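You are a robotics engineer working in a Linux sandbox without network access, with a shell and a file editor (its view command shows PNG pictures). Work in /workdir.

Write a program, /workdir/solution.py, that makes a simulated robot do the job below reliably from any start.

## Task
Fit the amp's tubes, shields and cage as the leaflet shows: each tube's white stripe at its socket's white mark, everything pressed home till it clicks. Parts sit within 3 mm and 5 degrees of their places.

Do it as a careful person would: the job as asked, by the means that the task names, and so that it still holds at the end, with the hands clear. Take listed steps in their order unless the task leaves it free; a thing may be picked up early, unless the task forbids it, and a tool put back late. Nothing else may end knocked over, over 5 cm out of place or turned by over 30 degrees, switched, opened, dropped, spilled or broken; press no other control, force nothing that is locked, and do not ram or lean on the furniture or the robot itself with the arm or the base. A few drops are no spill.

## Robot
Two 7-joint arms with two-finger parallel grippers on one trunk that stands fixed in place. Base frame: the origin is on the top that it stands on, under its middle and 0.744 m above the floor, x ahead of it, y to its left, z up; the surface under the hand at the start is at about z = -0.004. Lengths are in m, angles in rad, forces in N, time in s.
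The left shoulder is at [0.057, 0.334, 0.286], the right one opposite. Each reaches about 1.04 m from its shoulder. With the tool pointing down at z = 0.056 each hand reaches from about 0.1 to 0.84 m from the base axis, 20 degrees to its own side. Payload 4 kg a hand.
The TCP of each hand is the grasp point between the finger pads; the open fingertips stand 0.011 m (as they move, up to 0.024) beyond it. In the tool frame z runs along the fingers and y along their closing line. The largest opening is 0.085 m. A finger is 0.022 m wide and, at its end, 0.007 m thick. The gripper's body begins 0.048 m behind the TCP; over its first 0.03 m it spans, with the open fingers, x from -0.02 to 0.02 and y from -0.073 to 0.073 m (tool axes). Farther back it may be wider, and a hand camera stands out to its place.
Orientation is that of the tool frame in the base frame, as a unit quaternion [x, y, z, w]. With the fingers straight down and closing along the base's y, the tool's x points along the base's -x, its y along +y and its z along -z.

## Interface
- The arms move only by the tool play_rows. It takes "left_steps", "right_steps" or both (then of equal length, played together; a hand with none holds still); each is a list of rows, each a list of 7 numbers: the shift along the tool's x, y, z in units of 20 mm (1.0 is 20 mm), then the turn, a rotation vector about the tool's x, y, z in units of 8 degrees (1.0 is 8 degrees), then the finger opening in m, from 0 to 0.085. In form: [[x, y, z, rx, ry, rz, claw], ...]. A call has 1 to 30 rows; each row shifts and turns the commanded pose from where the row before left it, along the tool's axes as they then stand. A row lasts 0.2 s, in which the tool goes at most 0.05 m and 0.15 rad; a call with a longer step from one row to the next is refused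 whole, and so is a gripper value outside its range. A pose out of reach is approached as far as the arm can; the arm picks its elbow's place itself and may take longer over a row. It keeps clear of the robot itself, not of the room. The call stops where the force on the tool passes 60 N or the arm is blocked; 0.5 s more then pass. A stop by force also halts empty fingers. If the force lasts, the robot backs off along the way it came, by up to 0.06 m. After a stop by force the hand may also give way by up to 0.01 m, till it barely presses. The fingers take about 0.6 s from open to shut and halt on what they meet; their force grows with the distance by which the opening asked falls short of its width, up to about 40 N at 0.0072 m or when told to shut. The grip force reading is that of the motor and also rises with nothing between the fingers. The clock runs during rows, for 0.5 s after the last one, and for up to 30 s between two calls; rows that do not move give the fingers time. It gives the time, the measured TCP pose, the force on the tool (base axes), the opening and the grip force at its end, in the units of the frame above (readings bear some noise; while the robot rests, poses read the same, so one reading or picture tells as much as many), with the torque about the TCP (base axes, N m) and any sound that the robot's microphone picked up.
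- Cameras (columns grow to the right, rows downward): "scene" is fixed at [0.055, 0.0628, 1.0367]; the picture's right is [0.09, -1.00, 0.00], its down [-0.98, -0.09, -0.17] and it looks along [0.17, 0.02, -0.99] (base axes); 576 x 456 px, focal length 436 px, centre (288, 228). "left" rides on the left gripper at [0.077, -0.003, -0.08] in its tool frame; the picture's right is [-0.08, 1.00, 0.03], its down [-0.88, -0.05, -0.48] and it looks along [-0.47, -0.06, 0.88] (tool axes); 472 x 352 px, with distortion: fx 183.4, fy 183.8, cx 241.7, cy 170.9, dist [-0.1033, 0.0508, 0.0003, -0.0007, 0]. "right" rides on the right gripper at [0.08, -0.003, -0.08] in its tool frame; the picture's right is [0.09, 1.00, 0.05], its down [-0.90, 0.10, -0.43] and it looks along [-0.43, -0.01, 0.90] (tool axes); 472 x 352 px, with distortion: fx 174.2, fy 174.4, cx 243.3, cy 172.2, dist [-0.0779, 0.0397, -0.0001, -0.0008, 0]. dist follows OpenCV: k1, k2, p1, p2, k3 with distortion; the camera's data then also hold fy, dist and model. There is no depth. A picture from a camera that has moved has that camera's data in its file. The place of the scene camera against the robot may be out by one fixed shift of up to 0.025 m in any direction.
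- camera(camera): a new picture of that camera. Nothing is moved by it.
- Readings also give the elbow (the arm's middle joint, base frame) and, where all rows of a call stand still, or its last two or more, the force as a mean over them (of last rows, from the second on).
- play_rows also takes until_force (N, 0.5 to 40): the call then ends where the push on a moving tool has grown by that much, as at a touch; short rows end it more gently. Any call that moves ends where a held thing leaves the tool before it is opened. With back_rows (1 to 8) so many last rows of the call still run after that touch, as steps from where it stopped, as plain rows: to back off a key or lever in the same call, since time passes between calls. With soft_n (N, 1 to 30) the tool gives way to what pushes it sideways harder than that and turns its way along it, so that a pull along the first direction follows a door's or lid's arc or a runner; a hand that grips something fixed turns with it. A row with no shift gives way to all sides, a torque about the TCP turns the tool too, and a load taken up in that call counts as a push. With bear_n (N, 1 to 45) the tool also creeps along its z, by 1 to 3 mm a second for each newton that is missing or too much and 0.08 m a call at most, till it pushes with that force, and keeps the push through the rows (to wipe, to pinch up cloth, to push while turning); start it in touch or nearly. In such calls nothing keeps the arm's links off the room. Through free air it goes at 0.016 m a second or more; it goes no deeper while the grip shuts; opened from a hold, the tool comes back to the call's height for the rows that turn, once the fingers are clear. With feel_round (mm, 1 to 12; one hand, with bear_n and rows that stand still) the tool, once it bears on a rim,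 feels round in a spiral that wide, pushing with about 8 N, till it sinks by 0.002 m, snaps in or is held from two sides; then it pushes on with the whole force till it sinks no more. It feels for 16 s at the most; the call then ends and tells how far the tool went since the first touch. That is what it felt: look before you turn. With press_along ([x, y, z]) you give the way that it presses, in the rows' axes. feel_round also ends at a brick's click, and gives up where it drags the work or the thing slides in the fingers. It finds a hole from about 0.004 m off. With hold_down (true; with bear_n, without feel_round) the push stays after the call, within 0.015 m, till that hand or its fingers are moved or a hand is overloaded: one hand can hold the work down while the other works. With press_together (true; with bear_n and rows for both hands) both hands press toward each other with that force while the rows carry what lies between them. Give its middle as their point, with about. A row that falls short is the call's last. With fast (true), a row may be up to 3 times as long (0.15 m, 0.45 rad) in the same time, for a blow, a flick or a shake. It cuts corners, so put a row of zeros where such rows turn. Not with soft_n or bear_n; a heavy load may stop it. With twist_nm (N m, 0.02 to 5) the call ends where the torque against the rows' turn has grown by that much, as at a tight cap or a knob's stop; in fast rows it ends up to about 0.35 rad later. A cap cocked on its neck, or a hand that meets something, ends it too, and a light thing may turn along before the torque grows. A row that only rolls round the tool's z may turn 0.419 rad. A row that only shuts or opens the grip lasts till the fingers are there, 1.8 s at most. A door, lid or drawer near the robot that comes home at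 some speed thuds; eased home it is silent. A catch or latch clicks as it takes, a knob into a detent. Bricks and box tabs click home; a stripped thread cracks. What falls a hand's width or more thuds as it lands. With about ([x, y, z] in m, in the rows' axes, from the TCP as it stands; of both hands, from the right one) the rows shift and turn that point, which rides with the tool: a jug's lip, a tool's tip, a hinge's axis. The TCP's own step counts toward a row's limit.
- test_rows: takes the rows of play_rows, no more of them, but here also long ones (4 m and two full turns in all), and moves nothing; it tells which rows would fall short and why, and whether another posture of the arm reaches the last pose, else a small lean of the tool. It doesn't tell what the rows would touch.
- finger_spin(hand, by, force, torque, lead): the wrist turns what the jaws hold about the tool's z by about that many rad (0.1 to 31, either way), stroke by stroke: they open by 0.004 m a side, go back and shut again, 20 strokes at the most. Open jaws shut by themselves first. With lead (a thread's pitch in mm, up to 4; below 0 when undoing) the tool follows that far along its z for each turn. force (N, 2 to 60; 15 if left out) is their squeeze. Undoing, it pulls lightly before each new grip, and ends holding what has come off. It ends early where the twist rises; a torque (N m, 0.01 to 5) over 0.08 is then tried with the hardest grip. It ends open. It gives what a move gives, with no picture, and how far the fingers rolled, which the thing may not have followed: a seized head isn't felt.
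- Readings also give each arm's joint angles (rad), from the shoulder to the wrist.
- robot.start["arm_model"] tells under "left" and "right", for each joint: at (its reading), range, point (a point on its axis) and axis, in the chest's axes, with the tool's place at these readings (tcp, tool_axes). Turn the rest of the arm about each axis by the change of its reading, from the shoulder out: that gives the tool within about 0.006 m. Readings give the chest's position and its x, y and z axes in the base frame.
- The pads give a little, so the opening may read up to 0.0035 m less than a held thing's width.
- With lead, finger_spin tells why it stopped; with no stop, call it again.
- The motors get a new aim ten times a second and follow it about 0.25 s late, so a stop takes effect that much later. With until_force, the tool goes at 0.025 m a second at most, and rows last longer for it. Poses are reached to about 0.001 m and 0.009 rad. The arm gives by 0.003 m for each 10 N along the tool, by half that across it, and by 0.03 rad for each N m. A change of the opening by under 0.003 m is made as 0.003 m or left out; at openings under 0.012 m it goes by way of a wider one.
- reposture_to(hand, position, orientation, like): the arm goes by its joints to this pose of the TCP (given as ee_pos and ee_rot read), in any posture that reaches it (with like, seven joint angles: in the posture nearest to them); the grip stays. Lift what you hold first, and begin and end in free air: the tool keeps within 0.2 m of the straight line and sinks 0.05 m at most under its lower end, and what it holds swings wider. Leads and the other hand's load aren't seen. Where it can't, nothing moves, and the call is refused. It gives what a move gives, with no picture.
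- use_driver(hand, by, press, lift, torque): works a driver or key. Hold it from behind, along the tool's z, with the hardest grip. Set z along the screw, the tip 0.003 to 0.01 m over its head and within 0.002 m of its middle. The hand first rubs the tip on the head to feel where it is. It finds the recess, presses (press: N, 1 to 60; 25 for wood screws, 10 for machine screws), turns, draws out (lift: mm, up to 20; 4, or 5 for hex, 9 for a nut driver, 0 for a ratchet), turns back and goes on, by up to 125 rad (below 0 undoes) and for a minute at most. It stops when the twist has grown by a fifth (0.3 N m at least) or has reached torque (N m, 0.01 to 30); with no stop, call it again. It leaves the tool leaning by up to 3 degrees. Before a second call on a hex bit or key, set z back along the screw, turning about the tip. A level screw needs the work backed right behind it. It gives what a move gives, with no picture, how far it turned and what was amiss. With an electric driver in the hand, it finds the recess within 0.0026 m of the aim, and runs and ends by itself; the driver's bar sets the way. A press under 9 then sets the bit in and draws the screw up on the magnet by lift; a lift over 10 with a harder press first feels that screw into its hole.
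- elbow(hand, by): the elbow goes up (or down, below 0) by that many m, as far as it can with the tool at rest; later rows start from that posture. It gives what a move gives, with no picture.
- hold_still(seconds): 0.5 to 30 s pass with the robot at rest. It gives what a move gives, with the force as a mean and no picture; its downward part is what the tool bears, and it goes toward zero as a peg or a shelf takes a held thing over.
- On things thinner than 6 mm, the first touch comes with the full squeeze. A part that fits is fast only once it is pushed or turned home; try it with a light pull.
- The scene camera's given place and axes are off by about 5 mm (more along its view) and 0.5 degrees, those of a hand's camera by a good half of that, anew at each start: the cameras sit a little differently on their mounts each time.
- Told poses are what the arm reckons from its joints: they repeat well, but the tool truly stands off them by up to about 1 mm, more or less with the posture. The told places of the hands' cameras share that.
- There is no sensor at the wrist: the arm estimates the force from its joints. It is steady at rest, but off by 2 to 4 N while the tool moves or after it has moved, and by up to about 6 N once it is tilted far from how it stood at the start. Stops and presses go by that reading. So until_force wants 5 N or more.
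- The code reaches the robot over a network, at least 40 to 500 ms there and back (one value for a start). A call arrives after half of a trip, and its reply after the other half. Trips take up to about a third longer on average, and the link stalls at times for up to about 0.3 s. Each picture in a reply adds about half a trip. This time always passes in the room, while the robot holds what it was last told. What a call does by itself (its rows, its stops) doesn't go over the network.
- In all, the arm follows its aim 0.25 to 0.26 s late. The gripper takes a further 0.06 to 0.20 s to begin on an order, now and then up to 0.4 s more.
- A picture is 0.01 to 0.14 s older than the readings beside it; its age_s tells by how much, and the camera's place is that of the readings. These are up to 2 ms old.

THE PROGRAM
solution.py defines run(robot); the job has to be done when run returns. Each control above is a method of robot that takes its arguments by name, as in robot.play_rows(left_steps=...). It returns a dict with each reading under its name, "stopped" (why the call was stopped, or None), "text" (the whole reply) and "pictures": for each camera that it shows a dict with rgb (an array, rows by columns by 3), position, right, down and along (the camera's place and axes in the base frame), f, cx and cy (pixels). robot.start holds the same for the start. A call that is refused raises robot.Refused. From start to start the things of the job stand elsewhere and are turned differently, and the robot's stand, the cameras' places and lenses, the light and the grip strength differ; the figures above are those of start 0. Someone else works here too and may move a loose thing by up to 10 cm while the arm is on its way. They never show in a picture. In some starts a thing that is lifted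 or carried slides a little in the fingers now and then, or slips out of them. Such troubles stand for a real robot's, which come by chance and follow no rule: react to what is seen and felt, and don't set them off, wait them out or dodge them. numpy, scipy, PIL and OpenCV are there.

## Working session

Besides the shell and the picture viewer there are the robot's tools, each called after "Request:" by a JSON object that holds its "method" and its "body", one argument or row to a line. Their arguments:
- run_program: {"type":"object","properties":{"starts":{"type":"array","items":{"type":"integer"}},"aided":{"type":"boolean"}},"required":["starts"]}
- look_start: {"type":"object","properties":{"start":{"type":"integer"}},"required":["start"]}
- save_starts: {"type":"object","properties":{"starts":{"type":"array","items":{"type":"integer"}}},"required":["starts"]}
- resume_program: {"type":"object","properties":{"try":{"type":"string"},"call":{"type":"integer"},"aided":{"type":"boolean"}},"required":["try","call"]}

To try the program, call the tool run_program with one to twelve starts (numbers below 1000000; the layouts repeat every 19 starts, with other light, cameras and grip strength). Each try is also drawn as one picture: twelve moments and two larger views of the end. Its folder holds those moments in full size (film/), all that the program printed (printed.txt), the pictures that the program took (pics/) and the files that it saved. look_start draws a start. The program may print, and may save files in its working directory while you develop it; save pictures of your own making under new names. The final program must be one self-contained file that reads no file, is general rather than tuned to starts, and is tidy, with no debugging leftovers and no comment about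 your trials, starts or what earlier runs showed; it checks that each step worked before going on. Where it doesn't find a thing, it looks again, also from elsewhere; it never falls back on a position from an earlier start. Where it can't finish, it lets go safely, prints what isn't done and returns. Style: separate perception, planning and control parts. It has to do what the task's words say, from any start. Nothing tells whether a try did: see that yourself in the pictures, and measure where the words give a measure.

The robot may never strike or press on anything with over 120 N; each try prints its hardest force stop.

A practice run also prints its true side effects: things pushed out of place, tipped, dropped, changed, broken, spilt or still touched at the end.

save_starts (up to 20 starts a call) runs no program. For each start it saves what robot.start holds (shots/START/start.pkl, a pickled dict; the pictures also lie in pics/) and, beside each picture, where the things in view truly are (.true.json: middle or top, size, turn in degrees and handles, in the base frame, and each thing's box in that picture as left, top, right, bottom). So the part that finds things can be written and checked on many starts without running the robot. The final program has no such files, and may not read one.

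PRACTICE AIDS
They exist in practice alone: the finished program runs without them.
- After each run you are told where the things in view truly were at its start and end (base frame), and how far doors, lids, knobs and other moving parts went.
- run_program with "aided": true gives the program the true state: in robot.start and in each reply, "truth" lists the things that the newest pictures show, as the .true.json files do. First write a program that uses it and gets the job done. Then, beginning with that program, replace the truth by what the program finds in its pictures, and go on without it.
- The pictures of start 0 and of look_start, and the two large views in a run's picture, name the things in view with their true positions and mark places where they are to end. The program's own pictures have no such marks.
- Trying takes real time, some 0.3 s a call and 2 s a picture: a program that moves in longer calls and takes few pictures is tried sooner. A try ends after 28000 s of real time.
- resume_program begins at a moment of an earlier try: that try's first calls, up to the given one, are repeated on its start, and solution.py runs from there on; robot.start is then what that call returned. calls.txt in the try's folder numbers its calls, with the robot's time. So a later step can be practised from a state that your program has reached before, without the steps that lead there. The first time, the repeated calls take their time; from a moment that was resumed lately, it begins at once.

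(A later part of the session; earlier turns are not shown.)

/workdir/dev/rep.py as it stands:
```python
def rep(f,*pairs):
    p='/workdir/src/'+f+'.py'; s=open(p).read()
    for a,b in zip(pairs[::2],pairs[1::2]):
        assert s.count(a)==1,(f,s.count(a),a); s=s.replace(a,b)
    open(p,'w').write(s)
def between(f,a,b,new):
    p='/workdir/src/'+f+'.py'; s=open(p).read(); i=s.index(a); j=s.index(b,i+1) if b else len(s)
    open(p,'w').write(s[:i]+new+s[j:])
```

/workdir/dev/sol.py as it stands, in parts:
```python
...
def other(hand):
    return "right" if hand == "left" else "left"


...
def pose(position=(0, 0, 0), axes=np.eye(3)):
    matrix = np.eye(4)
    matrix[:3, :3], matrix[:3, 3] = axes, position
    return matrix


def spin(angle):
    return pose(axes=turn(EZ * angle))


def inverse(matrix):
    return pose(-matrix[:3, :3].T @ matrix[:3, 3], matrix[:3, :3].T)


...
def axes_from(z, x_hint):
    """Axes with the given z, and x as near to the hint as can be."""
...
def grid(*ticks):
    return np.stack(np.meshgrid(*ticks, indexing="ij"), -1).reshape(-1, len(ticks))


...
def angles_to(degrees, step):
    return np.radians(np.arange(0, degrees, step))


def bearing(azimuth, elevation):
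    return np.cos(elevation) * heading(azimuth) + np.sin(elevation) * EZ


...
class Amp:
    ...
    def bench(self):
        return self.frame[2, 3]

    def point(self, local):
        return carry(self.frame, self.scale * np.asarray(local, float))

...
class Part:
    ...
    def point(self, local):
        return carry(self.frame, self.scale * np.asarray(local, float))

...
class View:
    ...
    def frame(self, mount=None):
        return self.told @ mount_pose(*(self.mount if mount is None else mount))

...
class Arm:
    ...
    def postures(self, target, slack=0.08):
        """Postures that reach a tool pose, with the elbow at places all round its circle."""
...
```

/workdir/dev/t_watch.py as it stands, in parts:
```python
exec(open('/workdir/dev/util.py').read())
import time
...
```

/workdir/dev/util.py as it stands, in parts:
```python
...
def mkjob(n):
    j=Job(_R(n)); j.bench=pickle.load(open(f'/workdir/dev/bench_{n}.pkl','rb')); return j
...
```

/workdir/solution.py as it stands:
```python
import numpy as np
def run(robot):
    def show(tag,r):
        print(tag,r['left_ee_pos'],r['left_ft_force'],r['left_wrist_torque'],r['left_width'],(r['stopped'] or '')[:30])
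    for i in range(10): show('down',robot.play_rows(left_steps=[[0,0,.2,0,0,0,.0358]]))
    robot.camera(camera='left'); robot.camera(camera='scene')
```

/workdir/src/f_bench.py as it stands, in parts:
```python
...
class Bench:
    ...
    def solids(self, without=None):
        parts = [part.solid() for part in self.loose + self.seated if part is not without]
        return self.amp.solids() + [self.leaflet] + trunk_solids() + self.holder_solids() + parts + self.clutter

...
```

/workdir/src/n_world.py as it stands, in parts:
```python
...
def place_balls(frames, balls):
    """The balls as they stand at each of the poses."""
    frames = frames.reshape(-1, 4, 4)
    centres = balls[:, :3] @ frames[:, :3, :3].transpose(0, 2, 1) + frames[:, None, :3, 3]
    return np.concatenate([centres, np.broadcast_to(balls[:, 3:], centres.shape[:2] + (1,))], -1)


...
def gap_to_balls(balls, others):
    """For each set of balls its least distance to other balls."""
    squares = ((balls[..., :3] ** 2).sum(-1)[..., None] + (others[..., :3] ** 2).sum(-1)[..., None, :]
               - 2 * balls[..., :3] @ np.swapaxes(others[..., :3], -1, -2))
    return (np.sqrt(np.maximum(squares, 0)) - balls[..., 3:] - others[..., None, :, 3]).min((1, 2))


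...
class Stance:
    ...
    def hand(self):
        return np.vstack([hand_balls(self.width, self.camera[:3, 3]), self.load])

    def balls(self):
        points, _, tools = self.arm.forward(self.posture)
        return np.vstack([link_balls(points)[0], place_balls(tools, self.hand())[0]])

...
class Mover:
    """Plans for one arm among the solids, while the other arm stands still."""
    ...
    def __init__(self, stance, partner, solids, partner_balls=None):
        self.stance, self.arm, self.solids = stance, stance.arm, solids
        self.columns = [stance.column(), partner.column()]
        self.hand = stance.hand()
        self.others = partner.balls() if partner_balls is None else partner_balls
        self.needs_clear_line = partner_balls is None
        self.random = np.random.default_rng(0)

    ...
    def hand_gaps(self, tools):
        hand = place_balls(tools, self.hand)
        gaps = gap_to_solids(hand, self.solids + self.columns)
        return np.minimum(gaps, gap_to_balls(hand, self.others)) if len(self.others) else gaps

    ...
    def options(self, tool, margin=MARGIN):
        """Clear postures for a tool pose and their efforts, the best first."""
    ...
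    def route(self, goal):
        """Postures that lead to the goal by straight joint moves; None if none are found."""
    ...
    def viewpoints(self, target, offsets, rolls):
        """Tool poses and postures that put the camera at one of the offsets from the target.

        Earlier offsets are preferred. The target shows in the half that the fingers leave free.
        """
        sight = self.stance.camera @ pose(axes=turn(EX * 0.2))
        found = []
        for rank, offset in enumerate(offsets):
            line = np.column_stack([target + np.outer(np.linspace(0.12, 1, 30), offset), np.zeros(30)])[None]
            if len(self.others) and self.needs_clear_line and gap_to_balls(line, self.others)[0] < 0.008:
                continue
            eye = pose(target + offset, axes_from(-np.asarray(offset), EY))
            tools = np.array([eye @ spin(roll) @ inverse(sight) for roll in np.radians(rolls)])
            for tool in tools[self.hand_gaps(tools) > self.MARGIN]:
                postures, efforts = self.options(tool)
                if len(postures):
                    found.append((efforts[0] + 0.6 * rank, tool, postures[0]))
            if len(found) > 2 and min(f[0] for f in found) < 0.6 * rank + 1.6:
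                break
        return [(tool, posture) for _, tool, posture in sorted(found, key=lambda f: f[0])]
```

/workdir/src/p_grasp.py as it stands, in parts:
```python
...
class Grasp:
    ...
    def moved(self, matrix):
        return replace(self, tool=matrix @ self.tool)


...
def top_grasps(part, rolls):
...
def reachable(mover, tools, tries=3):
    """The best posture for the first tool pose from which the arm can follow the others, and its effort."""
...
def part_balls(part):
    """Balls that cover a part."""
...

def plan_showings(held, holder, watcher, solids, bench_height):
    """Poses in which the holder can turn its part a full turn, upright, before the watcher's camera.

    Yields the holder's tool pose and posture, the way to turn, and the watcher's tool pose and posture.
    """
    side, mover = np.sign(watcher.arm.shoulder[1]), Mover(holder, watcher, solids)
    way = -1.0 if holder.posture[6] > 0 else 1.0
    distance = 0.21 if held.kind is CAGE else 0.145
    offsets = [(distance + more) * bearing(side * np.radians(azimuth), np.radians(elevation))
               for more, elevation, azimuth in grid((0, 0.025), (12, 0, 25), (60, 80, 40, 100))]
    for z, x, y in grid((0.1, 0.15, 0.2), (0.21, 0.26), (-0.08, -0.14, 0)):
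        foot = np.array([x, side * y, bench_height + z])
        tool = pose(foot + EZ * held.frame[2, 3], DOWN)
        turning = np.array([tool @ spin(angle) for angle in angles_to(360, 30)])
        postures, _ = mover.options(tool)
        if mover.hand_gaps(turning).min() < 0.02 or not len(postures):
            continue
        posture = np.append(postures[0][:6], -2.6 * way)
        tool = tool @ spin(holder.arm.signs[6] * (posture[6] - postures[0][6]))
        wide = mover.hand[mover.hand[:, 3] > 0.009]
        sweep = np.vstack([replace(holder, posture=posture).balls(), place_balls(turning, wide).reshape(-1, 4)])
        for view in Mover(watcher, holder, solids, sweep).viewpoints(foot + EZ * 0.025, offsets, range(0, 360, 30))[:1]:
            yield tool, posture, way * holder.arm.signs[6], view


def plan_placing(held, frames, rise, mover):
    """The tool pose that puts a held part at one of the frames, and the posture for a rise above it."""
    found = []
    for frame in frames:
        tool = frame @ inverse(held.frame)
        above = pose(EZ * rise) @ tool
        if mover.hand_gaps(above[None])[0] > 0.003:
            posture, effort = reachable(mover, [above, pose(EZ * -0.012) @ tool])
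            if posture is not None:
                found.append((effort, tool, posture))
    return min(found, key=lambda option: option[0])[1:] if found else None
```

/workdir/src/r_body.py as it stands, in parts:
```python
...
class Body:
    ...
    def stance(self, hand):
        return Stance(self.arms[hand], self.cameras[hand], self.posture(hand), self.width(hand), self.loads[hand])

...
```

```bash
cd /workdir && python3 - <<'E'
exec(open('dev/rep.py').read())
rep('n_world','''            line = np.column_stack([target + np.outer(np.linspace(0.12, 1, 30), offset), np.zeros(30)])[None]
            if len(self.others) and self.needs_clear_line and gap_to_balls(line, self.others)[0] < 0.008:
                continue
''','','''        self.needs_clear_line = partner_balls is None
''','')
between('p_grasp','def plan_showings','def plan_placing','''def plan_showings(held, holder, watcher, solids, bench_height):
    """Poses in which the holder can turn its part a full turn before the watcher's camera.

    Yields the holder's tool pose and posture, the way to turn, and the watcher's tool pose and posture.
    """
    side, mover = np.sign(watcher.arm.shoulder[1]), Mover(holder, watcher, solids)
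    way = -1.0 if holder.posture[6] > 0 else 1.0
    distance = {CAGE: 0.21, SHIELD: 0.15}.get(held.kind, 0.125)
    for z, y, x, elevation, azimuth in grid((0.09, 0.14, 0.2), (0.04, -0.03, -0.1), (0.21, 0.27), (45, 65), (70, 40)):
        foot = np.array([x, side * y, bench_height + z])
        axes = axes_from(bearing(side * np.radians(azimuth), -np.radians(elevation)), EZ)
        tool = pose(foot, axes) @ pose(EZ * -held.frame[2, 3])
        turning = np.array([tool @ spin(angle) for angle in angles_to(360, 30)])
        if mover.hand_gaps(turning).min() < 0.025 or not len(postures := mover.options(tool, 0.03)[0]):
            continue
        posture = np.append(postures[0][:6], -2.65 * way)
        tool = tool @ spin(holder.arm.signs[6] * (posture[6] - postures[0][6]))
        wide = mover.hand[mover.hand[:, 3] > 0.0095]
        sweep = np.vstack([replace(holder, posture=posture).balls(), place_balls(turning, wide).reshape(-1, 4)])
        offsets = [(distance + more) * axes @ bearing(np.radians(around), np.radians(ahead))
                   for more, ahead, around in grid((0, 0.025), (0, 15), (0, 35, -35))]
        target = foot - 0.025 * axes[:, 2]
        for view in Mover(watcher, holder, solids, sweep).viewpoints(target, offsets, range(0, 360, 30))[:1]:
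            yield tool, posture, way * holder.arm.signs[6], view


''')
E
cat > dev/t_show.py <<'E'
exec(open('/workdir/dev/util.py').read())
import time
np.set_printoptions(precision=2)
def parked(j,hand):
    place = np.array([0.38, 0.4 if hand == "left" else -0.4, 0.36]); m=j.body.mover(hand,j.solids())
    return replace(j.body.stance(hand),posture=reachable(m,[pose(place,DOWN)])[0])
for n in map(int,sys.argv[1:]):
    j=mkjob(n); amp=j.bench.amp; P={h:parked(j,h) for h in HANDS}
    for kind in (PREAMP,CAGE):
        p=Part(kind,amp.scale,pose()); g=next(top_grasps(p,[0])); held=p.moved(inverse(g.tool))
        if kind is CAGE: j.bench.seated=[Part(k,amp.scale,pose(amp.point(pl),amp.frame[:3,:3])) for k,pl in STEPS[:-1]]; j.bench.loose=[]
        for h in HANDS:
            H=replace(P[h],width=g.width,load=part_balls(held)); t=time.time()
            sh=next(plan_showings(held,H,P[other(h)],j.solids(),amp.bench),None)
            if not sh: print(n,kind.name,h,'NONE'); continue
            tool,q,way,(vt,vq)=sh
            ok=Mover(P[other(h)],replace(H,posture=q),j.solids()).route(vq) is not None, Mover(H,P[other(h)],j.solids()).route(q) is not None
            print(n,kind.name[:3],h[0],held.moved(tool).frame[:3,3],q[:6],vq[:6],ok,'%.1fs'%(time.time()-t))
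E
(python3 dev/t_show.py 0 7 10  & python3 dev/t_show.py 3 13; wait) 2>&1 | sort -n
```

```text
0 cag l [ 0.21 -0.04  0.14] [-0.22  0.37 -1.67  2.27  0.82  0.6 ] [ 0.05  0.42  0.    2.1  -0.82  1.37] (True, True) 0.1s
0 cag r [0.21 0.04 0.14] [-0.3   0.18 -1.57  2.28  0.42  0.46] [-0.94  0.64 -1.44  2.23 -0.3   0.77] (True, True) 0.2s
0 pre l [ 0.21 -0.04  0.09] [-1.09 -0.44 -1.88  2.39 -1.36  0.56] [-0.08  1.   -0.28  2.07 -0.96  1.09] (True, True) 0.1s
0 pre r [0.21 0.04 0.09] [ 0.48  0.31 -0.82  2.4   1.22  0.24] [-0.49  1.24 -0.75  2.17 -0.42  0.81] (True, True) 0.1s
3 cag l [ 0.21 -0.04  0.13] [-0.51  0.16 -1.76  2.27  0.35  0.49] [ 1.04  0.4   1.25  2.28 -0.91  1.57] (True, True) 0.1s
3 cag r [0.21 0.04 0.13] [ 1.16 -0.05  0.    2.29 -0.07  0.47] [-0.92  0.65 -1.41  2.23 -0.33  0.82] (True, True) 0.1s
3 pre l [ 0.21 -0.04  0.08] [-1.04 -0.43 -1.83  2.39 -1.31  0.56] [ 0.57  0.77  0.73  2.45 -1.2   1.55] (True, True) 0.1s
3 pre r [0.21 0.04 0.08] [ 1.15  0.18 -0.01  2.42 -0.23  0.11] [-0.53  1.04 -0.88  2.2  -0.32  0.79] (True, True) 0.1s
7 cag l [ 0.21 -0.04  0.13] [-0.53 -0.19 -1.81  2.2   0.12  0.54] [ 0.02  0.62 -0.42  1.74 -0.56  1.44] (True, True) 0.2s
7 cag r [0.21 0.04 0.13] [ 0.34  0.24 -1.33  2.2   0.86  0.8 ] [-0.82  0.75 -1.21  2.22 -0.34  0.87] (True, True) 0.2s
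7 pre l [ 0.21 -0.04  0.08] [-1.09 -0.44 -1.88  2.4  -1.37  0.56] [-0.16  0.91 -0.31  2.15 -0.67  1.12] (True, True) 0.1s
7 pre r [0.21 0.04 0.08] [ 0.47  0.31 -0.83  2.4   1.25  0.24] [-0.55  1.09 -0.84  2.25 -0.39  0.72] (True, True) 0.1s
10 cag l [ 0.21 -0.04  0.19] [ 0.17  0.12 -1.8   2.39  1.2   0.94] [-1.05  0.59 -1.55  2.17 -0.29  1.01] (True, True) 0.2s
10 cag r [0.21 0.04 0.19] [ 0.18  0.11 -1.79  2.39  1.2   0.93] [-0.98  0.62 -1.47  2.13 -0.3   1.09] (True, True) 0.2s
10 pre l [ 0.21 -0.04  0.13] [-0.94 -0.2  -1.87  2.31 -0.74  0.44] [-0.79  1.47 -0.86  2.41 -0.6   0.38] (True, True) 0.3s
10 pre r [0.21 0.04 0.08] [-0.88 -0.45 -2.    2.32 -0.69  0.3 ] [-0.6   1.1  -0.84  2.29 -0.38  0.72] (True, True) 0.2s
13 cag l [ 0.21 -0.04  0.19] [ 1.95 -0.06  0.    2.42  1.1   0.86] [ 1.53 -0.23  1.12  2.21 -0.52  1.11] (True, True) 0.2s
13 cag r [0.21 0.04 0.19] [ 1.95 -0.06  0.    2.41  1.1   0.86] [ 1.63 -0.23  1.2   2.15 -0.46  1.21] (True, True) 0.2s
13 pre l [ 0.21 -0.04  0.08] [ 1.15  0.19 -0.01  2.42 -0.28  0.09] [ 0.52  0.9   0.63  2.26 -1.04  1.58] (True, True) 0.2s
13 pre r [0.21 0.04 0.08] [ 1.15  0.19 -0.01  2.42 -0.27  0.09] [ 0.5   0.8   0.7   2.45 -1.16  1.62] (True, True) 0.1s
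```

```bash
cd /workdir && wc -l src/*.py && cat dev/mk.sh
```

```text
   141 src/a_head.py
   117 src/b_kit.py
   150 src/c_view.py
   149 src/cc_edges.py
    93 src/d_amp.py
   157 src/e_parts.py
   241 src/f_bench.py
    45 src/g_held.py
    91 src/m_arm.py
   252 src/n_world.py
   228 src/p_grasp.py
   125 src/q_shove.py
   115 src/r_body.py
   374 src/t_job.py
  2278 total
#!/bin/bash
# dev build: dev/sol.py = all sources; solution.py = harness. optional arg: checkpoint to resume from
cd /workdir; for f in src/*.py; do cat $f; echo; echo; done > dev/sol.py; python3 -m py_compile dev/sol.py
if [ -n "$1" ]; then sed "s|^RESUME=None|RESUME='/workdir/$1'|" dev/harness.py > solution.py; else cp dev/harness.py solution.py; fi
```

```bash
cd /workdir && cat src/a_head.py src/b_kit.py src/c_view.py src/cc_edges.py
```

```text
"""Fits a tube amp's tubes, shields and cage with two arms.

A part that lies on the bench is lifted by one hand and passed to the other, which takes it by
its top. The free hand's camera then measures how it is held, and the part is lowered onto its
seat and pressed home.

Sections: geometry, the kit, perception, planning, control, the job.
"""
from copy import copy
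from dataclasses import dataclass, field, replace
from functools import cached_property, lru_cache, partial

import cv2
import numpy as np
from scipy import ndimage
from scipy.linalg import expm
from scipy.optimize import least_squares
from scipy.spatial.transform import Rotation

# ======================================================================================
# Geometry
# ======================================================================================

EX, EY, EZ = np.eye(3)
DOWN = np.diag([-1.0, 1.0, -1.0])
HANDS = ("left", "right")
DEBUG = {}  # DEV
note = checkpoint = lambda *a, **k: None  # DEV


def other(hand):
    return "right" if hand == "left" else "left"


def unit(v):
    v = np.asarray(v, float)
    return v / (np.linalg.norm(v, axis=-1, keepdims=True) + 1e-12)


def turn(rotvec):
    return Rotation.from_rotvec(rotvec).as_matrix()


def rotvec(matrix):
    return Rotation.from_matrix(matrix).as_rotvec()


def wrap(angle):
    return (angle + np.pi) % (2 * np.pi) - np.pi


def angle_between(a, b):
    return float(np.arccos(np.clip(unit(a) @ unit(b), -1, 1)))


def heading(angle):
    angle = np.asarray(angle, float)
    return np.stack([np.cos(angle), np.sin(angle), np.zeros_like(angle)], -1)


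def pose(position=(0, 0, 0), axes=np.eye(3)):
    matrix = np.eye(4)
    matrix[:3, :3], matrix[:3, 3] = axes, position
    return matrix


def spin(angle):
    return pose(axes=turn(EZ * angle))


def inverse(matrix):
    return pose(-matrix[:3, :3].T @ matrix[:3, 3], matrix[:3, :3].T)


def carry(matrix, points):
    return np.asarray(points, float) @ matrix[:3, :3].T + matrix[:3, 3]


def axes_from(z, x_hint):
    """Axes with the given z, and x as near to the hint as can be."""
    z = unit(z)
    y = np.cross(z, x_hint)
    if np.linalg.norm(y) < 1e-6:
        y = np.cross(z, np.roll(x_hint, 1))
    y = unit(y)
    return np.column_stack([np.cross(y, z), y, z])


def grid(*ticks):
    return np.stack(np.meshgrid(*ticks, indexing="ij"), -1).reshape(-1, len(ticks))


def interpolate(start, end, step, swing):
    """Evenly spaced poses after `start` up to `end`, at most a step and a swing apart."""
    shift, twist = end[:3, 3] - start[:3, 3], rotvec(start[:3, :3].T @ end[:3, :3])
    count = max(1, int(np.ceil(max(np.linalg.norm(shift) / step, np.linalg.norm(twist) / swing))))
    return [pose(start[:3, 3] + shift * share, start[:3, :3] @ turn(twist * share))
            for share in np.arange(1, count + 1) / count]


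def angles_to(degrees, step):
    return np.radians(np.arange(0, degrees, step))


def bearing(azimuth, elevation):
    return np.cos(elevation) * heading(azimuth) + np.sin(elevation) * EZ


@dataclass
class Solid:
    """A box, or a cylinder along its z, given by its middle's pose and its half sizes."""
    frame: np.ndarray
    half: np.ndarray
    is_round: bool = False

    def distance(self, points):
        local = (points - self.frame[:3, 3]) @ self.frame[:3, :3]
        if self.is_round:
            over = np.stack([np.hypot(local[..., 0], local[..., 1]) - self.half[0],
                             np.abs(local[..., 2]) - self.half[2]], -1)
        else:
            over = np.abs(local) - self.half
        return np.sqrt((np.maximum(over, 0) ** 2).sum(-1)) + np.minimum(over.max(-1), 0)

    def hides(self, eye, points):
        """Whether the lines from the eye to the points pass through the solid."""
        start = carry(inverse(self.frame), eye)
        run = carry(inverse(self.frame), points) - start + 1e-12
        ends = np.stack([(-self.half - start) / run, (self.half - start) / run])
        enter, leave = ends.min(0).max(-1), ends.max(0).min(-1)
        if self.is_round:
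            square = (run[..., :2] ** 2).sum(-1)
            middle = -(run[..., :2] @ start[:2]) / square
            chord = np.sqrt(np.maximum(middle ** 2 - (start[:2] @ start[:2] - self.half[0] ** 2) / square, 0))
            enter, leave = np.maximum(enter, middle - chord), np.minimum(leave, middle + chord)
        return np.maximum(enter, 0) < np.minimum(leave, 1)


def block(frame, low, high, is_round=False):
    low, high = np.asarray(low, float), np.asarray(high, float)
    return Solid(frame @ pose((low + high) / 2), (high - low) / 2, is_round)
# ======================================================================================
# The kit. Sizes are nominal; one common scale is measured on the amp.
# ======================================================================================

# The amp's frame lies on the bench under its row of sockets: x to its back, y to its left.
# The sockets' marks face its front.
SOCKET_Y = np.array([0.108, 0.045, -0.035, -0.095])
SOCKET_TOP, SOCKET_RADIUS, PIN_CIRCLE = 0.0754, 0.0155, 0.0088
CHASSIS = np.array([(-0.05, -0.15, 0.009), (0.12, 0.15, 0.062)])
TRANSFORMERS = np.array([(0.045, -0.125, 0.062), (0.115, 0.125, 0.13)])
CONTROLS = np.array([(-0.066, -0.135, 0.018), (-0.05, 0.05, 0.052)])
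PLATE = np.array([(-0.023, -0.119, 0.062), (0.023, -0.011, 0.066)])

HOLDER = np.array([(-0.119, -0.0245, 0.003), (0.119, 0.0245, 0.022)])
HOLDER_PAD = np.array([(-0.12, -0.03, 0.0), (0.12, 0.03, 0.003)])
HOLDER_HOLES = [(x, 0, 0.01) for x in (-0.09, -0.03, 0.03, 0.09)]
PAGE_WIDTH, PAGE_HEIGHT, PAGE_LEAN = 0.412, 0.3, np.radians(30)

PINS, LABEL, BASE_TOP = 0.012, (0.0185, 0.0235), 0.033
CAGE_BAR = 0.0585


@dataclass
class Amp:
    frame: np.ndarray
    scale: float

    @property
    def bench(self):
        return self.frame[2, 3]

    def point(self, local):
        return carry(self.frame, self.scale * np.asarray(local, float))

    def socket(self, index):
        return self.point([0, SOCKET_Y[index], SOCKET_TOP])

    def nudged(self, change):
        """Shifted by x, y, z, turned about the vertical and scaled."""
        return Amp(pose(change[:3]) @ self.frame @ spin(change[3]), self.scale + change[4])

    def solids(self):
        return [block(self.frame, *self.scale * box) for box in (CHASSIS * [(1, 1, 0), (1, 1, 1)], TRANSFORMERS, CONTROLS)]


@dataclass(frozen=True)
class Kind:
    """A sort of part. Its frame lies at its foot, with z toward its top; seated, it has the amp's axes."""
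    name: str
    length: float
    radius: float
    top_radius: float
    base_tone: tuple = ()
    half_width: float = 0.0

    @property
    def is_tube(self):
        return bool(self.base_tone)

    @property
    def anchor(self):
        """The height of its most telling spot."""
        return (PINS + BASE_TOP) / 2 if self.is_tube else self.length / 2


PREAMP = Kind("preamp tube", 0.0715, 0.0142, 0.0132, (0.92, 0.58, 0.33))
POWER = Kind("power tube", 0.0895, 0.0155, 0.0145, (0.3, 0.3, 0.3))
RECTIFIER = Kind("rectifier", 0.0965, 0.016, 0.0151, (1.1, 0.32, 0.3))
SHIELD = Kind("shield", 0.077, 0.0185, 0.0185)
CAGE = Kind("cage", 0.106, 0.0265, 0.0265, half_width=0.058)

# The leaflet's steps: each part and where its foot sits in the amp's frame.
STEPS = [(kind, (0, y, SOCKET_TOP - PINS)) for kind, y in zip((PREAMP, PREAMP, POWER, RECTIFIER), SOCKET_Y)]
STEPS += [(SHIELD, (0, y, CHASSIS[1, 2])) for y in SOCKET_Y[:2]]
STEPS += [(CAGE, (0, SOCKET_Y[2:].mean(), CHASSIS[1, 2]))]


@dataclass(eq=False)
class Part:
    kind: Kind
    scale: float
    frame: np.ndarray
    score: float = 0.0

    @property
    def length(self):
        return self.kind.length * self.scale

    @property
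    def radius(self):
        return self.kind.radius * self.scale

    @property
    def axis(self):
        return self.frame[:3, 2]

    @property
    def middle(self):
        return carry(self.frame, EZ * self.length / 2)

    @property
    def corners(self):
        side = max(self.radius, self.kind.half_width * self.scale)
        return np.array([(-self.radius, -side, 0), (self.radius, side, self.length)])

    def point(self, local):
        return carry(self.frame, self.scale * np.asarray(local, float))

    def moved(self, matrix):
        return replace(self, frame=matrix @ self.frame)

    def flipped(self):
        """The same place, with top and foot exchanged."""
        return replace(self, frame=self.frame @ pose(EZ * self.length, np.diag([1.0, -1.0, -1.0])))

    def solid(self):
        return block(self.frame, *self.corners, self.kind is not CAGE)
# ======================================================================================
# Perception: pictures
# ======================================================================================

@lru_cache(64)
def mount_pose(*values):
    return pose(values[:3], turn(values[3:]))


class View:
    """A picture with its camera. `mount` corrects the told place of the camera.

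    `drift` is how many pixels the whole picture may be off against the frame that it is used in.
    """

    def __init__(self, data, camera, mount=None):
        self.camera, self.tools, self.blockers = camera, {}, np.empty((0, 4))
        self.drift = 0.0
        self.rgb = np.asarray(data["rgb"])[..., :3].astype(np.uint8)
        axes = np.column_stack([data["right"], data["down"], data["along"]])
        self.told = pose(data["position"], Rotation.from_matrix(axes).as_matrix())
        self.mount = np.zeros(6) if mount is None else mount
        self.focal = np.array([data["f"], data.get("fy", data["f"])], float)
        self.centre = np.array([data["cx"], data["cy"]], float)
        self.dist = np.array(data.get("dist", np.zeros(5)), float)

    def frame(self, mount=None):
        return self.told @ mount_pose(*(self.mount if mount is None else mount))

    @property
    def eye(self):
        return self.frame()[:3, 3]

    def project(self, points, mount=None):
        """Pixels of points; those behind the camera land far outside the picture."""
        local = carry(inverse(self.frame(mount)), points)
        depth = np.maximum(local[..., 2], 1e-4)
        x, y = (np.clip(local[..., i] / depth, -4, 4) for i in (0, 1))
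        k1, k2, p1, p2, k3 = self.dist
        r2 = np.minimum(x * x + y * y, 5.0)
        gain = 1 + r2 * (k1 + r2 * (k2 + r2 * k3))
        bent = np.stack([x * gain + 2 * p1 * x * y + p2 * (r2 + 2 * x * x),
                         y * gain + 2 * p2 * x * y + p1 * (r2 + 2 * y * y)], -1)
        return np.where(local[..., 2:] > 0.01, bent * self.focal + self.centre, -1e3)

    def rays(self, pixels):
        matrix = np.array([[self.focal[0], 0, self.centre[0]],
                           [0, self.focal[1], self.centre[1]], [0, 0, 1]])
        flat = cv2.undistortPointsIter(np.asarray(pixels, float).reshape(-1, 1, 2), matrix, self.dist,
                                       None, None, (cv2.TERM_CRITERIA_COUNT, 30, 0))[:, 0]
        return unit(np.column_stack([flat, np.ones(len(flat))])) @ self.frame()[:3, :3].T

    def inside(self, pixels, border=2):
        return ((pixels > border) & (pixels < np.array(self.rgb.shape[1::-1]) - 1 - border)).all(-1)

    @cached_property
    def robot_range(self):
        """For each pixel the distance to the robot's own arms and hands, or 9 m."""
        rows, columns = self.rgb.shape[:2]
        pixels = grid(np.arange(0.5, rows, 2), np.arange(0.5, columns, 2))[:, ::-1]
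        rays = self.rays(pixels).astype(np.float32)
        nearest = np.full(len(rays), 9, np.float32)
        for ball in self.blockers:
            offset, radius = ball[:3] - self.eye, ball[3] + 0.002
            distance = np.linalg.norm(offset)
            if distance > radius + 0.002:
                hit = rays @ np.float32(offset) > np.sqrt(distance ** 2 - radius ** 2)
                nearest[hit] = np.minimum(nearest[hit], distance - radius)
        nearest = cv2.morphologyEx(nearest.reshape(-1, (columns + 1) // 2), cv2.MORPH_OPEN, disc(4))
        return cv2.resize(nearest, (columns, rows), interpolation=cv2.INTER_NEAREST)

    def sees(self, points, solids=()):
        """Which points lie in the picture, hidden neither by the robot nor by the solids."""
        pixels = self.project(points)
        seen = self.inside(pixels) & (sample(self.robot_range, pixels) > np.linalg.norm(points - self.eye, axis=-1))
        if len(solids) and seen.any():
            low, high = points[seen].min(0), points[seen].max(0)
            shares = np.linspace(0, 1, 12)
            path = self.eye + shares[:, None] * ((low + high) / 2 - self.eye)
            cone = shares * np.linalg.norm(high - low) / 2 + np.linalg.norm(path[1] - path[0]) / 2
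            for solid in solids:
                if (solid.distance(path) < cone).any():
                    seen[seen] = ~solid.hides(self.eye, points[seen])
        return seen

    @cached_property
    def tone(self):
        """The picture's colours as multiples of the bench top's, which removes cast and exposure."""
        bench = grid(np.arange(0, 0.56, 0.01), np.arange(-0.48, 0.5, 0.01), [0.0])
        pixels = self.project(bench[self.sees(bench)])
        colours = sample(self.rgb, pixels) if len(pixels) > 100 else self.rgb.reshape(-1, 3)
        colours = colours.astype(np.float32) + 2
        level = colours.mean(1, keepdims=True)
        return (self.rgb.astype(np.float32) + 2) / (np.median(colours / level, axis=0) * np.median(level))

    def seen_from(self, hand):
        """The same view in the frame of a hand's tool as that stood."""
        view = copy(self)
        view.tone, view.robot_range = self.tone, self.robot_range
        view.told = inverse(self.tools[hand]) @ self.told
        view.drift = 0.0 if hand == self.camera else 1.5
        return view

    def colours(self, points, solids=()):
        """The colours at those of the points that are seen."""
        return sample(self.tone, self.project(points[self.sees(points, solids)]))

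    def plan_view(self, sheet, solids=()):
        """The colours at the points of a sheet, and which of them are seen."""
        return sample(self.tone, self.project(sheet)), self.sees(sheet, solids)


def sheet_at(frame, reach, step):
    """A square of points in the frame's xy plane; the first index runs along x."""
    reach = np.broadcast_to(reach, 2)
    x, y = (np.arange(-round(r / step), round(r / step) + 1) * step for r in reach)
    return carry(frame, grid(x, y, [0.0])).reshape(len(x), len(y), 3)


def disc(radius):
    return cv2.getStructuringElement(cv2.MORPH_ELLIPSE, (2 * radius + 1,) * 2)


def blur(image, sigma):
    return cv2.GaussianBlur(np.float32(image), (0, 0), sigma)


def correlate(image, kernel):
    return cv2.filter2D(np.float32(image), -1, np.float32(kernel), borderType=cv2.BORDER_CONSTANT)


def peaks(image, spacing, floor):
    """Indices of the local maxima above the floor, the highest first."""
    found = np.argwhere((image == ndimage.maximum_filter(image, 2 * spacing + 1)) & (image > floor))
    return found[np.argsort(-image[tuple(found.T)])]


def summit(before, middle, after):
    """Offset of the top of a parabola through three neighbouring values."""
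    return np.clip(0.5 * (after - before) / np.maximum(2 * middle - before - after, 1e-9), -1, 1)


def sample(image, pixels):
    """Bilinear samples of an image; zero outside it."""
    shape = pixels.shape[:-1]
    flat = pixels.reshape(-1, 2).astype(np.float32)
    count = len(flat)
    flat = np.vstack([flat, np.zeros((-count % 512 or 512, 2), np.float32)]).reshape(-1, 512, 2)
    values = cv2.remap(image, flat, None, cv2.INTER_LINEAR)
    return values.reshape((-1,) + image.shape[2:])[:count].reshape(shape + image.shape[2:])
# ======================================================================================
# Perception: fitting outlines to the edges in pictures
# ======================================================================================

def cut(curve, count):
    """A curve over 0..1 as short pieces of four points each."""
    return curve(((np.arange(count * 4) + 0.5) / (count * 4))[:, None]).reshape(count, 4, 3)


def straight(start, end, size=0.01):
    start, end = np.asarray(start, float), np.asarray(end, float)
    return cut(lambda share: start + share * (end - start), max(1, round(np.linalg.norm(end - start) / size)))


def circle(centre, radius, size=0.008):
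    return cut(lambda share: centre + radius * heading(2 * np.pi * share[:, 0]), max(6, round(6.3 * radius / size)))


def drum_outline(eye, low, high, radius, rims=(True, True), lids=(True, True)):
    """The edges of a cylinder along z that show from the eye. A lid is an end that nothing covers."""
    facing, side = np.arctan2(eye[1], eye[0]), np.hypot(eye[0], eye[1])
    pieces = [np.empty((0, 4, 3))]
    if side > 1.5 * radius:
        for sign in (-1, 1):
            flank = radius * heading(facing + sign * np.arccos(radius / side))
            pieces.append(straight(flank + low * EZ, flank + high * EZ))
    for height, outward, has_rim, is_lid in zip((low, high), (-1, 1), rims, lids):
        if has_rim:
            arcs = circle(height * EZ, radius)
            in_front = (arcs[..., :2] @ eye[:2]).min(1) > radius ** 2
            pieces.append(arcs[in_front | (is_lid and outward * unit(eye - height * EZ)[2] > 0.1)])
    return np.vstack(pieces)


def box_outline(eye, low, high, size=0.012):
    corners = np.array([low, high], float)
    pieces = []
    for along in range(3):
        a, b = (along + 1) % 3, (along + 2) % 3
        for i, j in np.ndindex(2, 2):
            if (2 * i - 1) * (eye[a] - corners[i, a]) > 0 or (2 * j - 1) * (eye[b] - corners[j, b]) > 0:
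                ends = corners.copy()
                ends[:, a], ends[:, b] = corners[i, a], corners[j, b]
                pieces.append(straight(*ends, size))
    return np.vstack(pieces)


def slide(way):
    """A freedom of a fit: a shift by up to the given way."""
    return pose(way, np.zeros((3, 3))) - np.diag([0, 0, 0, 1])


def pivot(point, twist):
    """A freedom of a fit: a turn about a point by up to the given rotation vector."""
    skew = np.cross(np.eye(3), twist)
    return pose(-skew @ point, skew) - np.diag([0, 0, 0, 1])


def on_bench(point, way, angle):
    return [slide(EX * way), slide(EY * way), pivot(point, EZ * angle)]


class EdgeSearch:
    """The edges that lie across an outline in several views, and how the freedoms shift the outline."""

    STEP = 0.5

    def __init__(self, outline, frame, freedoms, views, solids):
        found, whole = [], 1e-9
        for view in views:
            pieces = carry(frame, outline(carry(inverse(frame), view.eye)))
            pixels = view.project(pieces)
            lengths = np.linalg.norm(pixels[:, 0] - pixels[:, -1], axis=1)
            seen = view.sees(pieces, solids).all(1) & (lengths > 1)
            whole += np.minimum(lengths / 5, 1).sum()
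            if seen.any():
                middles, pixels = pieces[seen].mean(1), pixels[seen]
                normals = unit(np.gradient(pixels, axis=1)[..., ::-1] * [1, -1])
                moved = view.project(np.array([middles] + [middles + 0.01 * carry(f, middles) for f in freedoms]))
                slopes = ((moved[1:] - moved[0]) * normals.mean(1)).sum(-1).T / 0.01
                if any(view.drift for view in views):
                    slopes = np.hstack([slopes, view.drift * normals.mean(1)])
                found.append((view, pixels, normals, slopes, np.minimum(lengths[seen] / 5, 1)))
        self.count = sum(len(f[1]) for f in found)
        if not self.count:
            return
        self.slopes, self.weights = np.vstack([f[3] for f in found]), np.concatenate([f[4] for f in found])
        self.in_sight = self.weights.sum() / whole
        reach = min(int(np.linalg.norm(self.slopes, axis=1).max() * 1.2) + 5, 50)
        self.offsets = np.arange(-reach, reach + 0.1, self.STEP)
        colours = np.vstack([sample(view.tone, pixels[:, :, None] + normals[:, :, None] * self.offsets[:, None]).mean(1)
                             for view, pixels, normals, _, _ in found])
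        rise = np.sqrt((np.gradient(colours, self.STEP, axis=1) ** 2).mean(-1))
        before, after = np.roll(rise, 1, axis=1), np.roll(rise, -1, axis=1)
        contrast = (rise / (colours.mean(-1) + 0.15)) ** 2
        self.strength = contrast / (contrast + 0.045 ** 2) * (rise >= before) * (rise > after)
        self.places = self.offsets + self.STEP * summit(before, rise, after)

    def spread(self, sigma):
        taps = np.arange(-int(6 * sigma), int(6 * sigma) + 1) * self.STEP
        spread = np.exp(ndimage.grey_dilation(np.log(self.strength + 1e-6), mode="nearest",
                                              structure=-0.5 * (taps[None] / sigma) ** 2))
        spread[:, [0, -1]] = 0
        return np.float32(spread)

    def support(self, trials, sigma):
        """For each row of values the share of the outline that lies on edges."""
        columns = np.clip(np.float32(trials @ self.slopes.T - self.offsets[0]) / self.STEP, 0, len(self.offsets) - 1)
        rows = np.tile(np.arange(self.count, dtype=np.float32), (len(trials), 1))
        return cv2.remap(self.spread(sigma), columns, rows, cv2.INTER_LINEAR) @ self.weights / self.weights.sum()

    def merit(self, values):
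        """The support beyond what the pictures' edges give by chance."""
        chance = self.spread(0.7).mean(1) @ self.weights / self.weights.sum()
        return float((self.support(values[None], 0.7)[0] - chance) / (1 - chance)) * min(1, self.in_sight / 0.5)

    def best(self):
        """The values with the most support: a random search that narrows, then least squares."""
        random, count = np.random.default_rng(0), self.slopes.shape[1]
        span = np.median(np.linalg.norm(self.slopes, axis=1))
        trials = np.vstack([np.zeros(count), random.uniform(-1, 1, (60 * count ** 2, count))])
        for scatter in (0.15, 0.06, 0.025):
            kept = trials[np.argsort(-self.support(trials, max(0.7, scatter * span * 0.6)))[:12]]
            trials = np.vstack([kept, kept.repeat(8 * count, 0) + random.normal(0, scatter, (96 * count, count))])
        values, every = kept[0], np.arange(self.count)
        for sigma in (1.0, 1.0, 0.8, 0.8, 0.7, 0.7):
            pull = self.strength * np.exp(-0.5 * ((self.places - (self.slopes @ values)[:, None]) / sigma) ** 2)
            nearest = pull.argmax(1)
            weighted = self.slopes.T * (pull[every, nearest] * self.weights)
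            values = np.linalg.solve(weighted @ self.slopes + 2 * np.eye(count), weighted @ self.places[every, nearest])
        return values


def fit_outline(outline, frame, freedoms, views, solids=(), rounds=(1.0, 0.25)):
    """The pose near `frame` at which the outline lies best on the pictures' edges, and its support.

    Views that may have drifted are brought into line with it.
    """
    support = 0.0
    for share in rounds:
        search = EdgeSearch(outline, frame, np.multiply(freedoms, share), views, solids)
        if search.count < 8:
            return frame, 0.0
        values = search.best()
        frame = expm(np.tensordot(values[:len(freedoms)] * share, freedoms, 1)) @ frame
        support = search.merit(values)
        for view in views:
            view.centre = view.centre + view.drift * values[-2:]
    return frame, support
```

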